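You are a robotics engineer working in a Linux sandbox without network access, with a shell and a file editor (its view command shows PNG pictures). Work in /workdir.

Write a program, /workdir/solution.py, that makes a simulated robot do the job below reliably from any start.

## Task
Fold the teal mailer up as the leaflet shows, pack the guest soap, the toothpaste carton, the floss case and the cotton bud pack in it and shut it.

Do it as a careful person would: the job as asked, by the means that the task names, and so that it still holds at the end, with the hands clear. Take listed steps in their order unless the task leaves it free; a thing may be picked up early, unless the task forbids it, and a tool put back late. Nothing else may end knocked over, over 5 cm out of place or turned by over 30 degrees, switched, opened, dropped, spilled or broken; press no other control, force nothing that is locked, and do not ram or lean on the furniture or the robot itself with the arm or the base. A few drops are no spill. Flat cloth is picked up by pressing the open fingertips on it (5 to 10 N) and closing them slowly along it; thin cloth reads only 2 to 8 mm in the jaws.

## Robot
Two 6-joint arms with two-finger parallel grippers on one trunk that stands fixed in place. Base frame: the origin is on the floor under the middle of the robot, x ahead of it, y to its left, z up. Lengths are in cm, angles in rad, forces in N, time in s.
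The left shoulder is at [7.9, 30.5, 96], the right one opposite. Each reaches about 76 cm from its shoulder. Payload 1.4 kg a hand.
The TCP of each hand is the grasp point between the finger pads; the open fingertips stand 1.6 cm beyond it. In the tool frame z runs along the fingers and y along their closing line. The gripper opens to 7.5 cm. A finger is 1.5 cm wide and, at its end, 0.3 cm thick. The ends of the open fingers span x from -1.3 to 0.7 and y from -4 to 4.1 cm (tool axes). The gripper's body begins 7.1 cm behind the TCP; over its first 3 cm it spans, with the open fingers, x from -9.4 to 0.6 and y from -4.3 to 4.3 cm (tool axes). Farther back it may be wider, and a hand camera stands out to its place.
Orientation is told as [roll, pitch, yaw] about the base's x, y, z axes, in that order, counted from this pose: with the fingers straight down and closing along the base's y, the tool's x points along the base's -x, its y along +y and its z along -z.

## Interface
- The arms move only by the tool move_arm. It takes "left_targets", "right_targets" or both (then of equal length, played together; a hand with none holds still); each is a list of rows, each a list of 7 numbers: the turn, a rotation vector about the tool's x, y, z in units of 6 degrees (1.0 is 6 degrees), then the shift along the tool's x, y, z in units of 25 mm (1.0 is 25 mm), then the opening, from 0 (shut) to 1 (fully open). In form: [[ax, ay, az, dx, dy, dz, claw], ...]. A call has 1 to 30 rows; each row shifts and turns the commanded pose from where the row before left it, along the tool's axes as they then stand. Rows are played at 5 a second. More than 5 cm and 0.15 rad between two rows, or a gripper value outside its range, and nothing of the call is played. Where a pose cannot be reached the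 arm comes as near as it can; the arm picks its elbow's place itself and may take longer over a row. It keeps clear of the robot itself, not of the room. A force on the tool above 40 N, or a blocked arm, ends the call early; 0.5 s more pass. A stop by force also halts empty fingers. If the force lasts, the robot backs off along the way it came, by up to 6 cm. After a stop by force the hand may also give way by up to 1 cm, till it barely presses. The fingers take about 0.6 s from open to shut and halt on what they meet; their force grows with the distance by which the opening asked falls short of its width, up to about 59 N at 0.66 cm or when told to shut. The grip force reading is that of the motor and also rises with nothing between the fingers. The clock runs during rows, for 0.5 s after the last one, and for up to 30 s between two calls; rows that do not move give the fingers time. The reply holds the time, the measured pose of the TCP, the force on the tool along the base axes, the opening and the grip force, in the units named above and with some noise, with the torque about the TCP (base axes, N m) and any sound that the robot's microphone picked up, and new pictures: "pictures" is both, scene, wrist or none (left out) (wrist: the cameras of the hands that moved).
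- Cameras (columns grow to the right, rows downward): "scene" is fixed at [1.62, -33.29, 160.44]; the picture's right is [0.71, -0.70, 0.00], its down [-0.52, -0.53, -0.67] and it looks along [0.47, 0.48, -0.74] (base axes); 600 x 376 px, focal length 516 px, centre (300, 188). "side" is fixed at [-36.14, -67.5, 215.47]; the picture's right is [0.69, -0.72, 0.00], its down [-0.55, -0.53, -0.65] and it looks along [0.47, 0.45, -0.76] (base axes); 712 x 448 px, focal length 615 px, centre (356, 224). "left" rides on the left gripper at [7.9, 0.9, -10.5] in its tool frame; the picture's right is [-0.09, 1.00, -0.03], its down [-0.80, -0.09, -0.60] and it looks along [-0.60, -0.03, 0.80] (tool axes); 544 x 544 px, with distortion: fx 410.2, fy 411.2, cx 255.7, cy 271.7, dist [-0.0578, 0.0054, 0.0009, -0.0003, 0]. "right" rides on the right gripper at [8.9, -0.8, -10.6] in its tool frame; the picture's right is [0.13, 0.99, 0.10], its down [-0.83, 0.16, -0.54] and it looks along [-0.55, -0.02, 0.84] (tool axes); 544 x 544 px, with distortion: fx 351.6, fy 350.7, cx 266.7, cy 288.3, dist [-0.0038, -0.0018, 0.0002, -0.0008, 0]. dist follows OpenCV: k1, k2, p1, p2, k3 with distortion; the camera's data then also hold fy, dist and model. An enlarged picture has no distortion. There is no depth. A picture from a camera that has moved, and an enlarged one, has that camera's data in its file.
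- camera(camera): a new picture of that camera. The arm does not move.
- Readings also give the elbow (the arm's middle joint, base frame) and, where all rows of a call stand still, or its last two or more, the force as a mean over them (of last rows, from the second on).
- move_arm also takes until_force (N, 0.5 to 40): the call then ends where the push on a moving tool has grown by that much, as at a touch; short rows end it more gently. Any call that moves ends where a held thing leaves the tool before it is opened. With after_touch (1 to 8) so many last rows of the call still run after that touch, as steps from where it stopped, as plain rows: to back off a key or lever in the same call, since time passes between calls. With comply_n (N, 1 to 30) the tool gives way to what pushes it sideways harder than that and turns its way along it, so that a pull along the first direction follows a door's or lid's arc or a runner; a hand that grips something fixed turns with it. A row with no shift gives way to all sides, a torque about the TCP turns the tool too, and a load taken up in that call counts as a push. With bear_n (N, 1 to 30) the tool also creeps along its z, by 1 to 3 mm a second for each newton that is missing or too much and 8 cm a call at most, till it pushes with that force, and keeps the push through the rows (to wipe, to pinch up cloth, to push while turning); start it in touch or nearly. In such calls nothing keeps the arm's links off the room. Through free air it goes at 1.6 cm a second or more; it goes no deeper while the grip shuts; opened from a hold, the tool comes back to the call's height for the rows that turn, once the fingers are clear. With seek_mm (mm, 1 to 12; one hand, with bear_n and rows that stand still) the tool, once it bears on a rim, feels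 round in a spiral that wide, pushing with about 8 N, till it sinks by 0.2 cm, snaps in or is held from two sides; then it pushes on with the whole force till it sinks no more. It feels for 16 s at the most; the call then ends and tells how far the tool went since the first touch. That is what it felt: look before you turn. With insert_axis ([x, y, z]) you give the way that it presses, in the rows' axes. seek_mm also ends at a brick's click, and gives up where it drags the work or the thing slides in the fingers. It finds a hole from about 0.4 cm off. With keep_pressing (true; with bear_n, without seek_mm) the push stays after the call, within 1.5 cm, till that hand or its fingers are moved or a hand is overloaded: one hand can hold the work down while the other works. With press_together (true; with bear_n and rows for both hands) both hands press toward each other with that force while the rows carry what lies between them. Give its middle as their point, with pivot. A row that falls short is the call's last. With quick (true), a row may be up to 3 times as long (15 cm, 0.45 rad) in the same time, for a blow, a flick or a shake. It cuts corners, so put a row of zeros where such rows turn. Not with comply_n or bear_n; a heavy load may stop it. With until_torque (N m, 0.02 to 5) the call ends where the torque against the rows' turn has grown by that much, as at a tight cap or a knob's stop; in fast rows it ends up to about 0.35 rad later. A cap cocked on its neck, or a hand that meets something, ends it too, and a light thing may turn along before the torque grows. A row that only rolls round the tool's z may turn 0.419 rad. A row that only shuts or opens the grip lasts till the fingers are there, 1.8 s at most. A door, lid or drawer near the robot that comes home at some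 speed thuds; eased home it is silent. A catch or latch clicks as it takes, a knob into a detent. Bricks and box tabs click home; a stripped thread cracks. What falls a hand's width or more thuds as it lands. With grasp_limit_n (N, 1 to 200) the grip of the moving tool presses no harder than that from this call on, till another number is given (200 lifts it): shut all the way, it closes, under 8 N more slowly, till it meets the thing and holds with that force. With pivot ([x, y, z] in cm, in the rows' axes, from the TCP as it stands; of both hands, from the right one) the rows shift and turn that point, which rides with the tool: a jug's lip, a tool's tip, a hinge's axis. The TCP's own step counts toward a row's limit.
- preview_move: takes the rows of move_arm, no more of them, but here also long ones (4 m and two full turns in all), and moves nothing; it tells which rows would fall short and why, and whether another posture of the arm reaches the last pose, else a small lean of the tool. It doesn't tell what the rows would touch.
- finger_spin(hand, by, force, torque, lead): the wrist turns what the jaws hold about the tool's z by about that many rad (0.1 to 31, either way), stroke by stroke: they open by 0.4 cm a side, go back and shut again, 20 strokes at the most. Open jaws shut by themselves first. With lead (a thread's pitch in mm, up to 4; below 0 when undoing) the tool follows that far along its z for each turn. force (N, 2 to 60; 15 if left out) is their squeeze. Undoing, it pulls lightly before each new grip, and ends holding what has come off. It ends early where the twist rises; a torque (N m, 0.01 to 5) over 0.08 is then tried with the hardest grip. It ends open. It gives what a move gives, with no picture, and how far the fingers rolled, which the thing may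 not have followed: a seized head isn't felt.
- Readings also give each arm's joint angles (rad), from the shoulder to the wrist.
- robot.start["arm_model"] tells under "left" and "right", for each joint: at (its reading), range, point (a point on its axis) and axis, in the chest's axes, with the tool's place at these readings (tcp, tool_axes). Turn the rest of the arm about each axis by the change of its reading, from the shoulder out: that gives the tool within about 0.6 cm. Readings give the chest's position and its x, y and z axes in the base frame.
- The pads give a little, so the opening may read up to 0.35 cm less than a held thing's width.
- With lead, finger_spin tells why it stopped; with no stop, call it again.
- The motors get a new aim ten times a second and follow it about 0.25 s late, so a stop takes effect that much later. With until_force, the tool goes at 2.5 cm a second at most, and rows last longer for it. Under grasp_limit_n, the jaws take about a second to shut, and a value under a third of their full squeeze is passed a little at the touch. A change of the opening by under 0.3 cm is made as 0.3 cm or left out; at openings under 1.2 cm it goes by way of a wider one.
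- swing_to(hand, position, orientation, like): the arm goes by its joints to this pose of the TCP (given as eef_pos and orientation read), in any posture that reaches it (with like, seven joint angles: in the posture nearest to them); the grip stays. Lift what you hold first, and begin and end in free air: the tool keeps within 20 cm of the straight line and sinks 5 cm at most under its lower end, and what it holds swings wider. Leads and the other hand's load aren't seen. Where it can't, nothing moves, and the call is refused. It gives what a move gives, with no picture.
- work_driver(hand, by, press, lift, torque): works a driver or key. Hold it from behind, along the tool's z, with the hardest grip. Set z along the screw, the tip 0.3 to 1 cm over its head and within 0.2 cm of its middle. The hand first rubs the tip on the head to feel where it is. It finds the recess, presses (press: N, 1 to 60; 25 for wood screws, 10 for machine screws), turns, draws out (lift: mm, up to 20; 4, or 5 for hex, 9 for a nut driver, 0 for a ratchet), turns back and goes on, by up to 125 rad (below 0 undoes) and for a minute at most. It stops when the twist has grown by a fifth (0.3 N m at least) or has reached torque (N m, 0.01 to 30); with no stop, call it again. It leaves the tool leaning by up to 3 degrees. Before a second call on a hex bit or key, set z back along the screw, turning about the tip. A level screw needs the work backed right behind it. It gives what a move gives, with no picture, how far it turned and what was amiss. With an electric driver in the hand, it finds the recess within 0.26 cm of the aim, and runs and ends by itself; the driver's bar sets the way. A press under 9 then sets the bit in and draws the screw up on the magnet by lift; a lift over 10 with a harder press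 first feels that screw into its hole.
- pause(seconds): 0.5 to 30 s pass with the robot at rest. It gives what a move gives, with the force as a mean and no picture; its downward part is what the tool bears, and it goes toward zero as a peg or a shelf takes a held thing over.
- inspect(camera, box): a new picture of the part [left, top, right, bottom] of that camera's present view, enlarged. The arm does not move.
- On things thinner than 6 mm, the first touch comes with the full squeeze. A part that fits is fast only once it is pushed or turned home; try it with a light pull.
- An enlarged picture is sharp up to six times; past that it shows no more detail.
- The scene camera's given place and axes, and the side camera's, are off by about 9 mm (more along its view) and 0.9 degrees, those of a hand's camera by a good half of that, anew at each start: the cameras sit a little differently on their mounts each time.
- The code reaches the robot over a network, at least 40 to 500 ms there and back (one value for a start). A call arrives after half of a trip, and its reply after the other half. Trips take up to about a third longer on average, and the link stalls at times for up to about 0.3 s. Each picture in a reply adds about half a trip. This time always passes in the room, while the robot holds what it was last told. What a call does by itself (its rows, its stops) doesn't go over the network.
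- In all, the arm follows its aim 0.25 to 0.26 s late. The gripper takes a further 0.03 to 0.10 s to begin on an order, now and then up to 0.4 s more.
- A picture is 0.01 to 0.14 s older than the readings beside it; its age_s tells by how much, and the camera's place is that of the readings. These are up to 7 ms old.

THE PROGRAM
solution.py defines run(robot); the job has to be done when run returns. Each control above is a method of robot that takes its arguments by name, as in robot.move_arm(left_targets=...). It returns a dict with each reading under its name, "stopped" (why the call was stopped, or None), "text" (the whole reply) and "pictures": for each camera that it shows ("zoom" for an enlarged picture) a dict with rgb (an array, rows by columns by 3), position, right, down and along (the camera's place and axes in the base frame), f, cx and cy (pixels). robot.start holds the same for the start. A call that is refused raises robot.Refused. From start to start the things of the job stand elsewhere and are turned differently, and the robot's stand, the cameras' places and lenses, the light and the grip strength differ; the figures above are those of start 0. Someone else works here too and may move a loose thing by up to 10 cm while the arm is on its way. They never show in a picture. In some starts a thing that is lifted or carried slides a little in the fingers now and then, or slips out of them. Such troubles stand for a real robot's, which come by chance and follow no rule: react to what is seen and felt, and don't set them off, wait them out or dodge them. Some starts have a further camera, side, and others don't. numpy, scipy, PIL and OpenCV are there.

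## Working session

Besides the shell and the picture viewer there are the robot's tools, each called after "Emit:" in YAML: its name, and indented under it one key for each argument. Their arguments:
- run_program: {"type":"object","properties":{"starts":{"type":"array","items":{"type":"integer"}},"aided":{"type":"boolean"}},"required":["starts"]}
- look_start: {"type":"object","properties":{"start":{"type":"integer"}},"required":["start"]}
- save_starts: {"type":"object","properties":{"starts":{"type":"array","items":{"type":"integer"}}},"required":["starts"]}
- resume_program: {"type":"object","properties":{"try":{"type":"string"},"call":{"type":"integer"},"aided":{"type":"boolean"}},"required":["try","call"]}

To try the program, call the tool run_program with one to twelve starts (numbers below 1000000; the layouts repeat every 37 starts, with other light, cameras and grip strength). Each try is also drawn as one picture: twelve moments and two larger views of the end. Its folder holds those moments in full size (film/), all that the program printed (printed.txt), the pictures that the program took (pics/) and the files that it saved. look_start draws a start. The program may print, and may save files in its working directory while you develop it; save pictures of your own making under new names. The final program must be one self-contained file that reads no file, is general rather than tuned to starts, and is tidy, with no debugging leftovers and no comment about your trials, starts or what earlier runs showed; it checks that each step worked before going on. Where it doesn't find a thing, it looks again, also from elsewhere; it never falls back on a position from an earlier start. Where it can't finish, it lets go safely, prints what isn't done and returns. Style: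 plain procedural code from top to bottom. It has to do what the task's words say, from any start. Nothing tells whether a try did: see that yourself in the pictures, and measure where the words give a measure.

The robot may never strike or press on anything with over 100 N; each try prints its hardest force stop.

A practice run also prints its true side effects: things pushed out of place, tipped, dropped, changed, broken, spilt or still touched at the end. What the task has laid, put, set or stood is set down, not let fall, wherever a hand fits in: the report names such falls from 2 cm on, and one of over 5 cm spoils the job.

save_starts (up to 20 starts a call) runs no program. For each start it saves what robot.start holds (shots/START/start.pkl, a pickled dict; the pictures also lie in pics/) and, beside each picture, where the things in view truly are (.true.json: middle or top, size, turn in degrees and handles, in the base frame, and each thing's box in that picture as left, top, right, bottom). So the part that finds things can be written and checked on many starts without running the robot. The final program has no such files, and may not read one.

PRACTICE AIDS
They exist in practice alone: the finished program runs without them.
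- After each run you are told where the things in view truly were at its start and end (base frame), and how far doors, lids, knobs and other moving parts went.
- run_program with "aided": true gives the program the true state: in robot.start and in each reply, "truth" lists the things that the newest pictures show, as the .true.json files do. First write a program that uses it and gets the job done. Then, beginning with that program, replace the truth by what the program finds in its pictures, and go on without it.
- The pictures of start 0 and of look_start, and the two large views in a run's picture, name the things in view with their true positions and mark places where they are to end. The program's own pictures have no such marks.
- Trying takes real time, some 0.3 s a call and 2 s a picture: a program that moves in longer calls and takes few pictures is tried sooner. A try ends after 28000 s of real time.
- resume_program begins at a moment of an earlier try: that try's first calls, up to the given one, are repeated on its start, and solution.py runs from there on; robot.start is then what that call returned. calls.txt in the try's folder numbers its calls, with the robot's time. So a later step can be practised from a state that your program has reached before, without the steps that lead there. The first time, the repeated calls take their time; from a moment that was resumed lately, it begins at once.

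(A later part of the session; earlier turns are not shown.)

```bash
cd /workdir && cat src/72_handle.py src/83_pack.py src/88_job.py
```

```text
# ---------------------------------------------------------------- handling the things

GENTLE = 8  # N of grip on a light carton


def thing_gap(balls, name):
    """How far the nearest of some balls is from a thing."""
    size = np.array(THINGS[name])
    beside = np.abs(apply(inv(S.things[name]), balls[:, :3]) - size * UP / 2) - size / 2
    return (np.linalg.norm(np.maximum(beside, 0), axis=1) - balls[:, 3]).min()


def opening_for(hand, name, T):
    """The widest useful opening with which a hand can come to a pose over a thing, or None."""
    if not fits(hand, T @ pose(p=(0, 0, -6))) or not fits(hand, shifted(T, 2 * UP)) or not fits(hand, T):
        return None
    q = posture(hand, T)[0]
    for slack in (2.6, 1.8, 1.1):
        opening = (THINGS[name][1] + slack) / 7.5
        balls = arm_balls(hand, q, opening)
        if (not S.latched or gaps(hand, q, opening)[0] > 0.1) and all(thing_gap(balls, n) > 0.1 * slack for n in S.things if n != name):
            return opening
    return None


def grip_on(name, lean, tilt=0, share=0.0):
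    """A tool pose in a thing's frame that takes it across its breadth, by a share of its length behind its middle."""
    length, breadth, _ = THINGS[name]
    place = (-share * length, 0, 0.45 + 0.6 * breadth * abs(math.sin(math.radians(tilt))))
    return placed(turn((1, 0, 0), tilt) @ tool(place, 0, lean, 0)[:3, :3], place)


def face_grip(hand, name, grip):
    """Turn a thing's frame to that of its like sides from which a hand can take it with a grip; tell whether there is one."""
    T, bearing = S.things[name], from_shoulder(hand, S.things[name][:3, 3])[1]
    for angle in sorted(range(0, 360, symmetry(name)), key=lambda a: abs(wrap(yaw_of(T) + a - bearing))):
        if opening_for(hand, name, T @ upright(0, 0, 0, angle) @ grip):
            S.things[name] = T @ upright(0, 0, 0, angle)
            return True
    return False


def symmetry(name):
    return 90 if THINGS[name][0] == THINGS[name][1] else 180


def sight_thing(hand, name):
    """Look at a thing from close by; tell whether it still lies where it was."""
    before, view = S.things[name], take_view(hand)
    hide_behind_walls(view, before[:3, 3])
    T = spot_thing([view], name, around(before[:3, 3], 14))
    if T is None:
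        withdraw(hand, 6)
        find_things([name])
        return False
    turned = math.remainder(yaw_of(T) - yaw_of(before), symmetry(name))
    S.things[name] = upright(*T[:3, 3], yaw_of(before) + turned)
    return np.linalg.norm(T[:3, 3] - before[:3, 3]) < 1.0 and abs(turned) < 12


def find_again(name):
    hand = nearest_hands(name)[0]
    park(other(hand))
    set_grip(hand, 1.0, grasp_limit_n=200)
    stand_over(hand, S.things[name][:3, 3], 32)
    sight_thing(hand, name)


def pick(hand, name, grip):
    """Take a thing with a grip; tell whether the hand has it."""
    opening = opening_for(hand, name, S.things[name] @ grip)
    park(other(hand))
    reach(hand, S.things[name] @ grip @ pose(p=(0, 0, -5.5)), opening, 0)
    if not sight_thing(hand, name):
        return False
    T = S.things[name] @ grip
    go(hand, T @ pose(p=(0, 0, -4)), T, pace=1.0, rest=1)
    settle(hand, T, 0.3, 1)
    set_grip(hand, 0.0, grasp_limit_n=GENTLE)
    if abs(width(hand) + 0.1 - THINGS[name][1]) > 0.5:
        let_go(hand, opening, 7)
        sight_thing(hand, name)
        return False
    seat = inv(where(hand)) @ S.things[name]
    S.held = SimpleNamespace(hand=hand, name=name, grip=inv(pose(inv(grip)[:3, :3], seat[:3, 3] * (1, 0, 1) + inv(grip)[:3, 3] * (0, 1, 0))))
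    return True


def still_held():
    return width(S.held.hand) > THINGS[S.held.name][1] - 0.8


def bring(*poses, pace=1.5):
    """Move the held thing through some poses, and check that it is still in the fingers."""
    go(S.held.hand, *[T @ S.held.grip for T in poses], pace=pace, rest=1)
    if not still_held():
        raise Failed(f"the {S.held.name} has slipped from the fingers")


def carry_to(goal):
    """Lift the held thing a little and carry it level to a pose."""
    hand, grip = S.held.hand, S.held.grip
    way = [true_pose(S.arm[hand], q) @ inv(grip) for q in np.linspace(S.arm[hand].aim_joints, posture(hand, goal @ grip)[0], 7)]
    bring(upright(*way[0][:2, 3], goal[2, 3], yaw_of(way[0])), pace=1.0)
    bring(*[upright(*T[:2, 3], goal[2, 3], yaw_of(T)) for T in way[1:]], pace=2.5)


def note_release():
    T = where(S.held.hand) @ inv(S.held.grip)
    S.things[S.held.name], S.held = upright(*T[:2, 3], S.table, yaw_of(T)), None


def release(slack):
    hand, name = S.held.hand, S.held.name
    note_release()
    set_grip(hand, (THINGS[name][1] + slack) / 7.5)
    withdraw(hand, 7)


def lay_down(goal, height=3.5):
    carry_to(shifted(goal, height * UP))
    bring(shifted(goal, -0.1 * UP), pace=0.8)
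    release(2.0)


def put_back():
    """Lay a thing that is still in the fingers where it was taken from."""
    try:
        if S.held:
            set_grip(S.held.hand, 0.0)
            if still_held():
                lay_down(S.things[S.held.name], 9 if S.latched else 3.5)
    finally:
        if S.held:
            note_release()


def drag(hand, name, shift):
    """Slide a thing that cannot be gripped, by pressing the shut fingertips on it."""
    top = S.things[name][:3, 3] + THINGS[name][2] * UP + 0.5 * unit(shift)
    radius, bearing = from_shoulder(hand, top)
    for facing in (0, 90, -90):
        path = [tool(place, bearing + facing, np.interp(radius, (40, 68), (0, 50)), bearing) for place in (top, top + shift)]
        if all(fits(hand, T, 0.0, (0, 3, -9, -99, 1.2)) for T in path):
            reach(hand, shifted(path[0], 2 * UP), 0.0, 3)
            go(hand, *[bearing_on(hand, T, force - 3.5 * UP) for T, force in zip(path, (0, 2 * unit(shift)))], pace=0.6, rest=1)
            withdraw(hand, 7)
            unpin()
            S.things[name] = shifted(S.things[name], shift)
            find_again(name)
            return
    raise Failed(f"the {name} is out of reach")


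def nearest_hands(name):
    return sorted(HANDS, key=lambda hand: from_shoulder(hand, S.things[name][:3, 3])[0])


def free_spot(hand, name, grip):
    """A pose beside the working area at which a hand can lay a thing down."""
    side = S.arm[hand].side
    taken = footprints(panel_hulls(S.box) + [corners_of(n, T, 1.5) for n, T in S.things.items() if n != name])
    room, spots = depth_within(S.top & ~taken), []
    for x in range(32, 58, 2):
        for y in range(41, 58, 2):
            T = upright(x, y * side, S.table, 0)
            clear = on_map(room, np.vstack([corners_of(name, T), T[:3, 3]])).min()
            spots.append((min(clear, 3.5) - 0.04 * y - 0.02 * abs(x - 43), T))
    for _, T in sorted(spots, key=lambda s: -s[0])[:25]:
        if on_map(room, corners_of(name, T)).min() > 1 and fits(hand, T @ grip) and fits(hand, shifted(T, 4 * UP) @ grip):
            return T
    return None


def set_aside(name):
    """Lay a thing down beside the working area, where it is easy to take again."""
    for tilt in (0, 9, -9):
        for hand in nearest_hands(name):
            for grip in [grip_on(name, lean, tilt, share) for share in (0, 0.22) for lean in (20, 0, 35, 47, -20)]:
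                goal = free_spot(hand, name, grip) if face_grip(hand, name, grip) else None
                if goal is not None:
                    if pick(hand, name, grip):
                        lay_down(goal)
                        sight_thing(hand, name)
                    return
    hand = nearest_hands(name)[0]
    park(other(hand))
    drag(hand, name, 7 * unit((44, 33 * S.arm[hand].side, S.table) - S.things[name][:3, 3]))


def is_aside(name):
    return np.abs(corners_of(name, S.things[name])[:, 1]).min() > 37.5


# ---------------------------------------------------------------- pushing the flat blank into place

WORK_X = 41.0  # how far ahead of the robot the mailer's floor is worked on
BLANK_MIDDLE = 5j  # its centre of friction; places on the table are complex numbers here
FRICTION_RADIUS = 15.0


def blank_pushes():
    """Pushes square to the blank's edge: their place and way, and the shift and turn that they give, in thirds."""
    place, out = BLANK[:, 0] + 1j * BLANK[:, 1], BLANK_OUT[:, 0] + 1j * BLANK_OUT[:, 1]
    beside = (place[None] - place[:, None]) / out[:, None]
    straight = np.all([(np.abs(beside - side) < 0.35).any(1) for side in (1.2j, -1.2j)], 0) & (np.abs(beside - 1.6).min(1) > 1.2)
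    k, length = (grid.ravel() for grid in np.meshgrid(np.flatnonzero(straight)[::3], (1.5, 3, 5, 8, 12, 17, 23)))
    lever = (np.conj(place[k] - BLANK_MIDDLE) * -out[k]).imag + 1e-6
    pivot = BLANK_MIDDLE - 1j * out[k] * FRICTION_RADIUS ** 2 / lever
    turns = np.exp(1j * np.outer(np.sign(lever) * length / np.abs(place[k] - pivot), np.linspace(0, 1, 4)))
    return SimpleNamespace(place=place[k], way=-out[k], turns=turns, shifts=pivot[:, None] * (1 - turns))


PUSHES = blank_pushes()


def misplacement(origin, turned):
    """How far a blank is from lying across the robot, either way round; 0 if near enough."""
    way = np.sign(turned.real)
    miss = origin - WORK_X + 7j * way
    return np.hypot(np.maximum(np.abs(miss.real) - 0.7, 0), np.maximum(np.abs(miss.imag) - 1.5, 0)) + 20 * np.maximum(np.abs(np.angle(way * turned)) - 0.04, 0)


def blank_place():
    return np.array([S.box[0, 3] + 1j * S.box[1, 3]]), np.array([S.box[0, 0] + 1j * S.box[1, 0]])


def plan_pushes():
    """The pushes with which good series of pushes begin, the best first."""
    def at_places(image, z):
        return on_map(image, np.stack([z.real, z.imag], -1))

    things = footprints([corners_of(name, T) for name, T in S.things.items()])
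    room, standing = depth_within((S.top | (MAP_X < 56)) & (MAP_X > 13) & ~things), depth_within(S.top & ~things & (MAP_X > 29) & (MAP_X < 67))
    rim = (BLANK[:, 0] + 1j * BLANK[:, 1])[::5]
    origin, turned = blank_place()
    need, first, best = min(1.5, at_places(room, origin + turned * rim).min()), None, {}
    for depth in range(5):
        origins, turns = origin[:, None, None] + turned[:, None, None] * PUSHES.shifts, turned[:, None, None] * PUSHES.turns
        finger = origins + turns * (PUSHES.place - PUSHES.way)[:, None]
        cost = misplacement(origins[..., -1], turns[..., -1]) + 999 * (at_places(standing, finger).min(-1) < 2)
        i, k = np.unravel_index(np.argsort(cost, None)[:2500], cost.shape)
        good = (at_places(room, origins[i, k, :, None] + turns[i, k, :, None] * rim).min((1, 2)) >= need) & (cost[i, k] < 999)
        i, k = i[good][:150], k[good][:150]
        origin, turned, first = origins[i, k, -1], turns[i, k, -1], k if first is None else first[i]
        for push, total in zip(first, cost[i, k] + 1.5 * depth):
            best[push] = min(best.get(push, np.inf), total)
    now = blank_place()
    return sorted(best, key=lambda k: best[k] + 0.15 * misplacement(now[0] + now[1] * PUSHES.shifts[k, -1], now[1] * PUSHES.turns[k, -1])[0])


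def wedging(hand, T, way):
    """How much of the table's drag on sliding fingertips turns into pressing them down."""
    dragged, borne = (apply(bearing_on(hand, T, force), TIP)[2] - apply(T, TIP)[2] for force in ((way.real, way.imag, 0), UP))
    return dragged / borne


def push_blank():
    """Give the blank one push at its edge, with the shut fingertips sliding on the table."""
    origin, turned = blank_place()
    plans = plan_pushes()
    for k, limit in [(k, 0.25) for k in plans[:40]] + [(k, 0.45) for k in plans]:
        origins, turns = origin + turned * PUSHES.shifts[k], turned * PUSHES.turns[k]
        ways, places = turns * PUSHES.way[k], origins + turns * (PUSHES.place[k] - 0.25 * PUSHES.way[k])
        ways, places = np.r_[ways[0], ways], np.r_[places[0] - 1.3 * ways[0], places]
        places = np.c_[places.real, places.imag, np.full(5, S.table)]
        for hand in sorted(HANDS, key=lambda h: from_shoulder(h, places[2])[0]):
            quarter = 90 * np.sign(wrap(from_shoulder(hand, places[2])[1] - np.angle(ways[2], deg=True)))
            path = [tool(place, np.angle(way, deg=True) + quarter, np.interp(radius, (42, 68), (0, 47)), bearing)
                    for place, way in zip(places, ways) for radius, bearing in [from_shoulder(hand, place)]]
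            if all(fits(hand, T, 0.0) and fits(hand, shifted(T, 4 * UP), 0.0) and wedging(hand, T, way) < limit for T, way in zip(path, ways)):
                reach(hand, shifted(path[0], UP), 0.0, 3)
                go(hand, bearing_on(hand, path[0], -2.5 * UP),
                   *[bearing_on(hand, T, (1.5 * way.real, 1.5 * way.imag, -2.5)) for T, way in zip(path[1:], ways[1:])], pace=0.8, rest=1)
                go(hand, shifted(where(hand), (-0.7 * ways[-1].real, -0.7 * ways[-1].imag, 0.5)), shifted(where(hand), 4 * UP), pace=1.2)
                S.box = upright(origins[-1].real, origins[-1].imag, S.box[2, 3], np.angle(turns[-1], deg=True))
                look(moved=7, by=[hand])
                park(hand)
                return
    raise Failed("the flat mailer cannot be pushed into place")


# ---------------------------------------------------------------- packing

SLOTS = {"guest soap": (-4.2, 2.8), "toothpaste carton": (-2.8, -2.3), "floss case": (5.3, -2.0), "cotton bud pack": (3.8, 3.2)}
CLEAR_FLOOR = np.array([(-8.6, -4.9), (8.6, 6.4)])  # what the lid's wings and flap leave free


def overhang(name, T):
    """How far a thing at a pose reaches out of the clear floor, along the mailer's x and y."""
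    corners = apply(inv(S.box), corners_of(name, T))[:, :2]
    return np.minimum(corners.min(0) - CLEAR_FLOOR[0], 0) + np.maximum(corners.max(0) - CLEAR_FLOOR[1], 0)


def is_packed(name):
    return not overhang(name, S.things[name]).any()


def is_inside(name):
    return (np.abs(apply(inv(S.box), S.things[name][:3, 3])[:2]) < (10, 6)).all()


def free_slot(name):
    """Where in the mailer a thing is to lie: in its slot, else on free floor, else on the other things."""
    half = np.array(THINGS[name][:2]) / 2
    others = [apply(inv(S.box), corners_of(n, T))[:, :2] for n, T in S.things.items() if n != name and is_inside(n)]

    def overlap(place):
        return sum(np.maximum(0, np.minimum(c.max(0), place + half + (0.1, 0.6)) - np.maximum(c.min(0), place - half - (0.1, 0.6))).prod() for c in others)

    places = [np.array((x, y)) for x in np.linspace(half[0] - 7.9, 7.9 - half[0], 15) for y in np.linspace(half[1] - 4.2, 5 - half[1], 9)]
    places = sorted([np.array(SLOTS[name])] + places, key=lambda place: np.linalg.norm(place - SLOTS[name]))
    return next(((*place, HALF) for place in places if not overlap(place)), (*max(places, key=overlap), HALF + 2))


def slot_pose(hand, name):
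    """The pose in which a hand sets a thing down: heading away from that hand's side,
    and tilted on its lower edge so that the fingers stay off the wall beside it."""
    place, half = free_slot(name), THINGS[name][1] / 2
    tilt = np.interp(place[1] + half, (2, 5), (0, 17)) + np.interp(place[1] - half, (-3.6, -2), (-6, 0))
    edge = np.array([0, -np.sign(tilt) * half, 0])
    return S.box @ pose(turn((1, 0, 0), tilt), edge + place) @ upright(*-edge, 90 - 90 * S.arm[hand].side)


def put_in(hand, name):
    slot = slot_pose(hand, name)
    beside = upright(*at(-20 * S.arm[hand].side, 0, 3.5), yaw_of(slot))
    above = upright(*at((inv(S.box) @ slot)[0, 3], 0, 8.5), yaw_of(slot))
    carry_to(beside)
    bring(shifted(beside, 5 * UP), above, slot @ pose(p=(0, 0, 6)), slot @ pose(p=(0, 0, 2.8)), pace=2.0)
    settle(hand, slot @ pose(p=(0, 0, 2.8)) @ S.held.grip)
    bring(shifted(slot, -0.1 * UP), pace=0.5)
    release(0.9)
    look(by=[hand])
    sight_thing(hand, name)


def pack(name):
    hand, grip = nearest_hands(name)[0], grip_on(name, 20)
    unpin()
    park(other(hand))
    look(by=[hand])
    if is_inside(name):
        shift = S.box[:3, :2] @ -overhang(name, S.things[name])
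        hold_rim(other(hand))
        drag(hand, name, shift + unit(shift))
    elif abs(S.things[name][1, 3] - S.box[1, 3]) < 19 or not face_grip(hand, name, grip):
        set_aside(name)
    elif pick(hand, name, grip):
        put_in(hand, name)


# ---------------------------------------------------------------- the job

def stand_back():
    """Put down what is held, let go and take the hands clear."""
    free = [hand for hand in HANDS if not is_pinning(hand)]
    steps = [partial(let_go, hand, max(0.4, S.arm[hand].grip)) for hand in free] + [partial(park, hand) for hand in (*free, *HANDS, *HANDS)]
    for step in [put_back] + steps:
        with suppress(Failed, S.robot.Refused):
            step()


def insist(what, done, step, *arguments, tries=4):
    """Do a step until it is seen to have worked."""
    trouble = "it does not come right"
    for _ in range(tries):
        if done():
            return
        try:
            step(*arguments)
        except (Failed, S.robot.Refused) as failure:
            trouble, held = failure, S.held
            stand_back()
            look({name: S.angles[name] for name in S.loose}, moved=4)
            if held:
                find_again(held.name)
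    if not done():
        raise Failed(f"could not {what}: {trouble}")


def folded_past(name, angle):
    return lambda: S.angles[name] > angle


def look_around():
    find_blank()
    survey(6)
    find_things(list(THINGS))


def lay_out():
    for name in sorted(THINGS, key=lambda name: from_shoulder(nearest_hands(name)[0], S.things[name][:3, 3])[0]):
        insist(f"set the {name} aside", partial(is_aside, name), set_aside, name, tries=9)
    look(moved=2)
    insist("lay the flat mailer straight", lambda: misplacement(*blank_place())[0] < 0.8, push_blank, tries=16)


def fold_up():
    insist("raise the front's edge", folded_past("front", 5.5), raise_front_edge)
    insist("crease the flap", folded_past("flap", 55), crease_flap)
    insist("raise the lid", folded_past("back", 40), swing_lid_up, tries=6)
    insist("fold the back wall", folded_past("back", 81), fold_back)
    insist("fold the front wall", folded_past("front", 81), fold_front)
    insist("turn the mailer", faces_robot, turn_box, tries=5)
    for hand in ("right", "left"):
        for wall in ("back", "front"):
            insist(f"fold the {hand} {wall} ear", folded_past(f"{hand} {wall} ear", 88), fold_ear, hand, wall)
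    for hand in ("left", "right"):
        insist(f"lift the {hand} side", lambda: side_edge(hand)[1] > 2.5, lift_side, hand)
        insist(f"lock the {hand} side", lambda: hand in S.latched, roll_side, hand)


def pack_things():
    for name in SLOTS:
        insist(f"pack the {name}", partial(is_packed, name), pack, name, tries=12)


def shut():
    for hand in ("right", "left"):
        insist(f"fold the {hand} wing", folded_past(hand + " wing", 89), fold_wing, hand)
    insist("crease the lid", folded_past("lid", 35), crease_lid, "right")
    insist("tuck the flap in", folded_past("lid", 68), tuck_flap, "right")  # with its flap out, the lid springs far open
    insist("shut the lid", lambda: "lid" in S.latched, press_lid, "right")


def run(robot):
    begin(robot)
    try:
        look_around()
        lay_out()
        survey(3)
        fold_up()
        pack_things()
        shut()
        print("The mailer is folded, packed and shut.")
    except (Failed, robot.Refused) as trouble:
        print(f"Not finished: {trouble}. The steps after that are not done either.")
    stand_back()
```

```bash
cd /workdir && cat src/80_walls.py src/82_sides.py src/84_lid.py
```

```text
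# ---------------------------------------------------------------- the front and back walls
# The blank lies across the robot for these steps, with one hand on either end of it.

def ends():
    """The hands at the blank's front and at its back, and the side of it that is nearer to the robot."""
    return ("left", "right", 1) if S.box[0, 0] < 0 else ("right", "left", -1)


def lift_edge(hand, name, along):
    for attempt in range(5):
        if S.angles[name] > 5.5:
            return
        hinge = hinge_of(name, along)
        S.angles[name] = max(S.angles[name], sprung(prise(hand, hinge, hinge.length, 14 + attempt, 30)))
        S.loose.add(name)
        look()
    raise Failed(f"the {name}'s edge does not come up")


def raise_front_edge():
    front, back, near = ends()
    pin(back, (near, 210, 40, -90), (3 * near, 1, 0.45), 23)
    lift_edge(front, "front", 4 * near)


def crease_flap():
    """Bend the flap up, which gives a hold for raising the back."""
    front, back, near = ends()
    pin(front, (near, 150, 42, 90), (2 * near, 15, 0.45), 23)
    lift_edge(back, "flap", 2 * near)
    hinge, angle = hinge_of("flap", 2 * near), S.angles["flap"]
    R = flat_on(back, spot(hinge, 0, 4), -hinge.flat, 48)
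    slip_under(back, hinge, R, angle, hinge.length)
    go(back, *[pushing(back, hinge, R, a, 4.1, 1.1) for a in span(angle, 132)], pace=0.7, rest=1)
    press_on(back, hinge, R, 134, 4.1, 1.1, 4, 2)
    go(back, *[pushing(back, hinge, R, a, 4.1, 0) for a in span(130, 50)], pace=1.2)
    withdraw(back, 4)
    look({"flap": 74}, by=[back])


def swing_lid_up():
    front, back, near = ends()
    pin(front, (near, 180, 32, 90), (3 * near, -2.5, 0.45), 20)
    hinge, root = hinge_of("back", 3 * near), hinge_of("flap", 3 * near)
    slope = polar(hinge, root.centre)[1]
    if slope < 7:
        T = placed(flat_on(back, root.centre, -hinge.flat, 90 - S.angles["flap"] - slope), spot(root, S.angles["flap"], 2.0, 0))
        way = [swung(hinge, a) @ swung(root, -0.35 * a) @ T for a in np.linspace(0, 40, 6)]
        reach(back, T, 0.4)
        set_grip(back, 0.0, grasp_limit_n=20)
        go(back, *way, pace=1.5, rest=2)
        go(back, *way[-2:1:-1], pace=1.5)
        let_go(back)
        look({"back": 14, "lid": -3})
    else:
        R = flat_on(back, spot(hinge, 0, 18), -hinge.flat, 45)
        reach(back, placed(R, spot(hinge, slope - 6, 19.5, 0)), 0.0, 2)
        go(back, placed(R, spot(hinge, max(1, slope - 9), 16, 0)), pace=1)
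        go(back, *[pushing(back, hinge, R, a, 16, 1.1) for a in span(slope, 108)], pace=1.5, rest=1)
        go(back, *[pushing(back, hinge, R, a, 16, 0) for a in span(104, 42)], pace=2.5)
        withdraw(back)
        look({"back": 46}, by=[back])


def fold_back():
    front, back, near = ends()
    pin(front, (near, 180, 32, 90), (3 * near, -2.5, 0.45), 20)
    hinge, angle = hinge_of("back", 3 * near), S.angles["back"]

    def axes(a):
        return flat_on(back, spot(hinge, 0, 6), -hinge.flat, np.interp(a, (55, 100), (68, 45)))

    reach(back, placed(axes(angle), spot(hinge, angle, 11, -3.5)), 0.0, 0)
    go(back, placed(axes(angle), spot(hinge, angle, 4.9, -0.8)), pace=1.5)
    go(back, *[pushing(back, hinge, axes(a), a, 4.9, np.interp(a, (angle, 95, 110), (0.3, 1.2, 2.4))) for a in span(angle, 136)], pace=0.7, rest=1)
    press_on(back, hinge, axes(136), 149, 4.8, 2.4, 6, 25)
    go(back, *[pushing(back, hinge, axes(136), a, 4.9, 0) for a in span(140, 70)], pace=1.2)
    withdraw(back)
    look({"back": 87, "lid": -20, "left back ear": -20, "right back ear": -20}, by=[back])


def fold_front():
    front, back, near = ends()
    pin(back, (near, 175, 20, 190), (4 * near, 1.7, 0.45), 23)
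    hinge, angle = hinge_of("front", 2.5 * near), S.angles["front"]
    R = flat_on(front, spot(hinge, 0, 4), -hinge.flat, 48)
    slip_under(front, hinge, R, angle, hinge.length)
    go(front, *[pushing(front, hinge, R, a, 4.7, 1.1) for a in span(angle, 136)], pace=0.7, rest=1)
    press_on(front, hinge, R, 149, 4.7, 1.1, 5, 25)
    go(front, *[pushing(front, hinge, R, a, 4.7, 0) for a in span(140, 70)], pace=1.2)
    withdraw(front)
    S.loose |= {"left front ear", "right front ear"}
    look({"front": 86}, by=[front])


def work_pose():
    return upright(WORK_X, 0, S.box[2, 3], -90)


def faces_robot():
    miss = inv(work_pose()) @ S.box
    return abs(yaw_of(miss)) < 6 and np.linalg.norm(miss[:2, 3]) < 2


def turn_box():
    """Take the mailer by its flap and slide it toward the pose in which it faces the robot."""
    park(*HANDS)
    look()
    hinge, angle, options = hinge_of("flap"), S.angles["flap"], []
    for hand in HANDS:
        for sign in (1, -1):
            z, y = -outward(hinge, angle), sign * outward(hinge, angle + 90)
            grip = inv(S.box) @ placed(np.c_[cross(y, z), y, z], spot(hinge, angle, 2.8, 0))
            if fits(hand, S.box @ grip @ pose(p=(0, 0, -5)), 0.5):
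                q, way = posture(hand, S.box @ grip)[0], []
                for t in np.linspace(0, 1, 11):
                    q, room = solve(S.arm[hand], blend(S.box, work_pose(), t) @ grip, q)
                    if room < 0.15 or body_gap(hand, q, 0) < 1:
                        break
                    way.append(blend(S.box, work_pose(), t))
                options.append((way, hand, grip))
    way, hand, grip = max(options, key=lambda option: len(option[0]), default=([], None, None))
    if len(way) < 2:
        raise Failed("the flap is out of reach")
    reach(hand, S.box @ grip, 0.5)
    set_grip(hand, 0.0, grasp_limit_n=20)
    go(hand, *[shifted(T @ grip, 0.6 * UP) for T in way], way[-1] @ grip, pace=1.2, rest=2)
    S.box = way[-1]
    let_go(hand, 0.5, 5)
    look(moved=5, by=[hand])


# ---------------------------------------------------------------- the ears and the side walls
# The mailer faces the robot from here on, so each hand has one side of it.

def hold_floor(hand):
    side = S.arm[hand].side
    pin(hand, (side, 80, 35, 55), (-5 * side, 0, 0.45), 14)


def fold_ear(hand, wall):
    hold_floor(other(hand))
    name, side = f"{hand} {wall} ear", -S.arm[hand].side
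    hinge, angle = hinge_of(name, 7.6 if wall == "back" else -7.6), S.angles[name]
    stances = ((90, 140), (50, 40), (180, 105)) if wall == "back" else ((170, 165), (40, 28), (145, 200))

    def axes(a):
        return stance(side, *[np.interp(a, (0, 160), pair) for pair in stances])

    def aim(a, share):
        return pushing(hand, hinge, axes(a), a, 4.5, share, -0.55)

    reach(hand, placed(axes(angle), spot(hinge, angle, 4.5, -2.0)), 0.0, 4)
    go(hand, aim(angle - 5, 0), *[aim(a, 1.1) for a in span(angle, 172)], pace=0.7, rest=4)
    if angle > 60:
        call("pause", seconds=10)
    go(hand, *[aim(a, 0) for a in span(170, 70)], pace=1.2)
    withdraw(hand, 5)
    look({name: 95})


def square_wall(hand, wall):
    """Set a wall upright by its ear."""
    side, end, before = -S.arm[hand].side, 1 if wall == "back" else -1, S.angles[wall]
    hinge, T = hinge_of(wall), placed(stance(side, 90, 35 + 10 * end, 90), at(9.85 * side, 2.2 * end, 3.2))
    reach(hand, swung(hinge, before - 90) @ T, 0.4, 5)
    set_grip(hand, 0.0, grasp_limit_n=8)
    go(hand, *[swung(hinge, a - 90) @ T for a in span(before, 92)], bearing_on(hand, swung(hinge, 4) @ T, -2 * UP), pace=0.4, rest=2)
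    let_go(hand)
    look({wall: 88})


def rolling(hand, turned):
    """Aim and opening of a hand whose inner pad has turned the inner wall so far, while its outer pad backs the outer wall."""
    side = -S.arm[hand].side
    hinge = hinge_of(hand + " outer", np.interp(turned, (150, 230), (-0.3, 0.4)))
    outer = min(90, turned - 20)
    rim = outer + np.interp(turned - outer, (20, 60, 125), (8, 35, 96))
    radius = np.interp(turned, (30, 70, 185, 238), (4.5, 2.8, 2.8, 5.3))
    place = spot(hinge, turned, radius, -HALF) + 6.09 * outward(hinge, outer) + 0.68 * outward(hinge, rim)
    lean, forward = np.interp(turned, (110, 180, 225, 240), (48, 30, 10, 0)), np.interp(turned, (60, 150, 230), (0, 20, 30))
    R = S.box[:3, :3] @ turn((0, side, 0), lean) @ tool((0, 0, 0), 90, forward, 90)[:3, :3]
    gap = (np.interp(turned, (112, 130, 170, 195), (2.0, 1.2, 1.0, HALF)) + (hinge.centre - place) @ hinge.flat) / math.cos(math.radians(lean))
    gap = min(gap, 7.5) if turned > 112 else np.interp(turned, (75, 108), (0, 5.2))
    pad = np.array([TIP[0], side * gap / 2, TIP[2]])
    force = np.interp(turned, (100, 118, 200, 238), (1.4, 4.0, 4.0, 1.0)) * outward(hinge, turned + 90) - np.interp(turned, (180, 210, 238), (0, 3, 1)) * hinge.flat
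    return bearing_on(hand, placed(R, place, pad), force, pad), gap / 7.5


def side_edge(hand):
    """Distance and angle of a side's free edge from the floor's crease."""
    return polar(hinge_of(hand + " outer"), apply(panel_poses(S.box, S.angles)[hand + " inner"], (-23.2 * S.arm[hand].side, 0, 0)))


def lift_side(hand):
    hold_floor(other(hand))
    S.angles[hand + " inner"] = sprung(0.63 * prise(hand, hinge_of(hand + " rim"), 6.74, 10, 42, 2))
    S.loose.add(hand + " inner")
    look()


def roll_side(hand):
    """Raise a side wall, roll it over the ears and squeeze its tabs across the floor into their slots."""
    side = -S.arm[hand].side
    hold_floor(other(hand))
    for wall in ("back", "front") * 2:
        if not S.latched and not 85 < S.angles[wall] < 93:
            square_wall(hand, wall)
    radius, angle = side_edge(hand)
    aims, openings = zip(*[rolling(hand, a) for a in span(30, 240, 8)])
    if angle < 30:
        slip_under(hand, hinge_of(hand + " outer", -0.3), stance(side, 90, 48, 180), angle, radius)
    else:
        reach(hand, aims[0], 0.0, 2)
    S.clicks = 0
    go(hand, *aims, grip=openings, pace=0.8, rest=1)
    R = stance(side, 90, 30, 90)
    for squeeze in (12, 24, 36, 200, 200):
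        go(hand, placed(R, at((10.48 - min(width(hand), 2.8) / 2) * side, 0.4, 1.2)), grip=0.0, rest=2, grasp_limit_n=squeeze)
        if width(hand) < 1.1:
            break
    T = placed(R, at(10.05 * side, 0.4, 1.2))
    go(hand, T, grasp_limit_n=5, rest=1)
    go(hand, bearing_on(hand, T, -8 * UP), pace=0.7, rest=2)
    closed = 0.5 < width(hand) < 1.1
    let_go(hand, 0.4, 7)
    rolled = dict.fromkeys(descendants(hand + " outer"), 90.0)
    look(rolled, by=[hand])
    if closed and S.angles[hand + " outer"] > (70 if S.clicks else 82):
        S.angles |= rolled | dict.fromkeys(("front", "back", hand + " front ear", hand + " back ear"), 90.0)
        S.loose -= {*rolled, "front", "back", hand + " front ear", hand + " back ear"}
        S.latched.add(hand)
        press_rim(hand)


def hold_rim(hand):
    side = S.arm[hand].side
    pin(hand, (side, 90, 52, 0), (-10 * side, 0, 6.45), 15)


def press_rim(hand):
    side = -S.arm[hand].side
    T = placed(stance(side, 180, 20, 90), at(9.7 * side, 0, 6.6))
    reach(hand, shifted(T, UP), 0.0, 2)
    go(hand, T, bearing_on(hand, T, -4 * UP), pace=0.5, rest=1)
    go(hand, bearing_on(hand, T, -12 * UP), bearing_on(hand, T, -25 * UP), pace=0.7, rest=1)
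    go(hand, bearing_on(hand, T, -10 * UP), T, shifted(T, 3 * UP), pace=1)


# ---------------------------------------------------------------- the lid

def hold_front(hand):
    """Take the front wall, slide the mailer to the working pose and hold it down there."""
    side = S.arm[hand].side
    grip = inv(S.box) @ placed(stance(side, 0, 20, 0), at(-3 * side, -5.9, 2.6))
    reach(hand, S.box @ grip, 0.35, 6)
    set_grip(hand, 0.0, grasp_limit_n=30)
    S.box = work_pose()
    go(hand, shifted(S.box @ grip, 0.3 * UP), S.box @ grip, pace=0.7, rest=1)
    go(hand, bearing_on(hand, S.box @ grip, -12 * UP), pace=0.7, rest=1)
    S.pin = SimpleNamespace(hand=hand, pose=S.box @ grip, force=0)
    look(moved=2)


def fold_wing(hand):
    unpin()
    park(hand)
    hold_front(other(hand))
    name, side = hand + " wing", -S.arm[hand].side
    angle, lid = S.angles[name], S.angles["lid"]

    def hinge(a):
        return hinge_of(name, 17.8, lid=lid + np.interp(a, (0, 12, 60, 90, 150), (0, 12, 12, 4, -11)))

    def axes(a):
        return stance(side, *[np.interp(a, (40, 165), pair) for pair in ((135, 60), (60, 60), (180, 133))])

    def aim(a, share):
        return pushing(hand, hinge(a), axes(a), a, 4.3, share, -0.6)

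    reach(hand, placed(axes(angle), spot(hinge_of(name, 17.8), angle, 4.3, -2.2)), 0.0, 3)
    go(hand, aim(angle - 5, 0), *[aim(a, 1.1) for a in span(angle, 178)], pace=0.7, rest=4)
    if angle > 60:
        call("pause", seconds=10)
    go(hand, *[aim(a, 0) for a in span(178, 62)], pace=1.2)
    withdraw(hand, 5)
    look({name: 94})


def crease_lid(hand):
    hold_rim(other(hand))
    side, hinge, angle = -S.arm[hand].side, hinge_of("lid"), S.angles["lid"]

    def axes(a):
        return stance(side, *[np.interp(a, (-20, 60), pair) for pair in ((160, 165), (55, 35), (165, 140))])

    reach(hand, placed(axes(angle), spot(hinge, angle, 9.5, -2.2)), 0.0, 4)
    go(hand, *[pushing(hand, hinge, axes(a), a, 9.5, 1.1) for a in span(angle, 80)], pace=1.2, rest=1)
    call("pause", seconds=10)
    go(hand, *[pushing(hand, hinge, axes(a), a, 9.5, 0) for a in span(80, 25)], pace=1.5)
    withdraw(hand, 5)
    look({"lid": 47})


def straddle(hand, on_lid, in_front):
    """Pose and opening of a hand with its fingertips at two places."""
    y = unit(on_lid - in_front) * S.arm[hand].side
    x = turn(y, -30) @ (-S.arm[hand].side * S.box[:3, 0])
    return placed(np.c_[x, y, cross(x, y)], (on_lid + in_front) / 2), min(1.0, np.linalg.norm(on_lid - in_front) / 7.5)


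def lid_and_flap(lid, flap, inside=-0.2):
    return spot(hinge_of("lid"), lid, 7.9, inside - 0.1), spot(hinge_of("flap", lid=lid), flap, 3.5, inside)


def tuck_flap(hand):
    """Curl the flap under with a pinch, lead it in behind the front wall and follow the lid down with one fingertip."""
    hold_rim(other(hand))
    lid, flap = S.angles["lid"], S.angles["flap"]
    reach(hand, *straddle(hand, *lid_and_flap(lid, flap, -1.0)), 3)
    for angles in ((lid, flap), (lid + 2, 92), (max(lid + 3, 52), 114), (63, 114), (70, 109)):
        lead(hand, *straddle(hand, *lid_and_flap(*angles)))
    for lid, height in ((71, 7.2), (87, 5.2)):
        lead(hand, *straddle(hand, lid_and_flap(lid, 90)[0], at(0, -7.3, height)))
    withdraw(hand, 5)
    look({"lid": 85, "flap": 92}, by=[hand])


def press_lid(hand):
    hold_rim(other(hand))
    side, hinge, angle = -S.arm[hand].side, hinge_of("lid"), S.angles["lid"]
    R = stance(side, 170, 25, 130)
    reach(hand, placed(R, spot(hinge, angle, 10.2, -2)), 0.0, 3)
    go(hand, *[pushing(hand, hinge, R, a, 10.2, 1.5) for a in span(angle, 90)], pushing(hand, hinge, R, 90, 10.2, 6), pace=0.7, rest=1)
    call("pause", seconds=20)
    go(hand, *[pushing(hand, hinge, R, a, 10.2, 0) for a in (92, 75)], pace=0.7)
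    withdraw(hand, 5)
    unpin()
    S.angles["lid"] = 90
    park(other(hand))
    look({"lid": 90, "flap": 90}, by=[hand])
    if S.angles["lid"] > 87:
        S.latched.add("lid")
```

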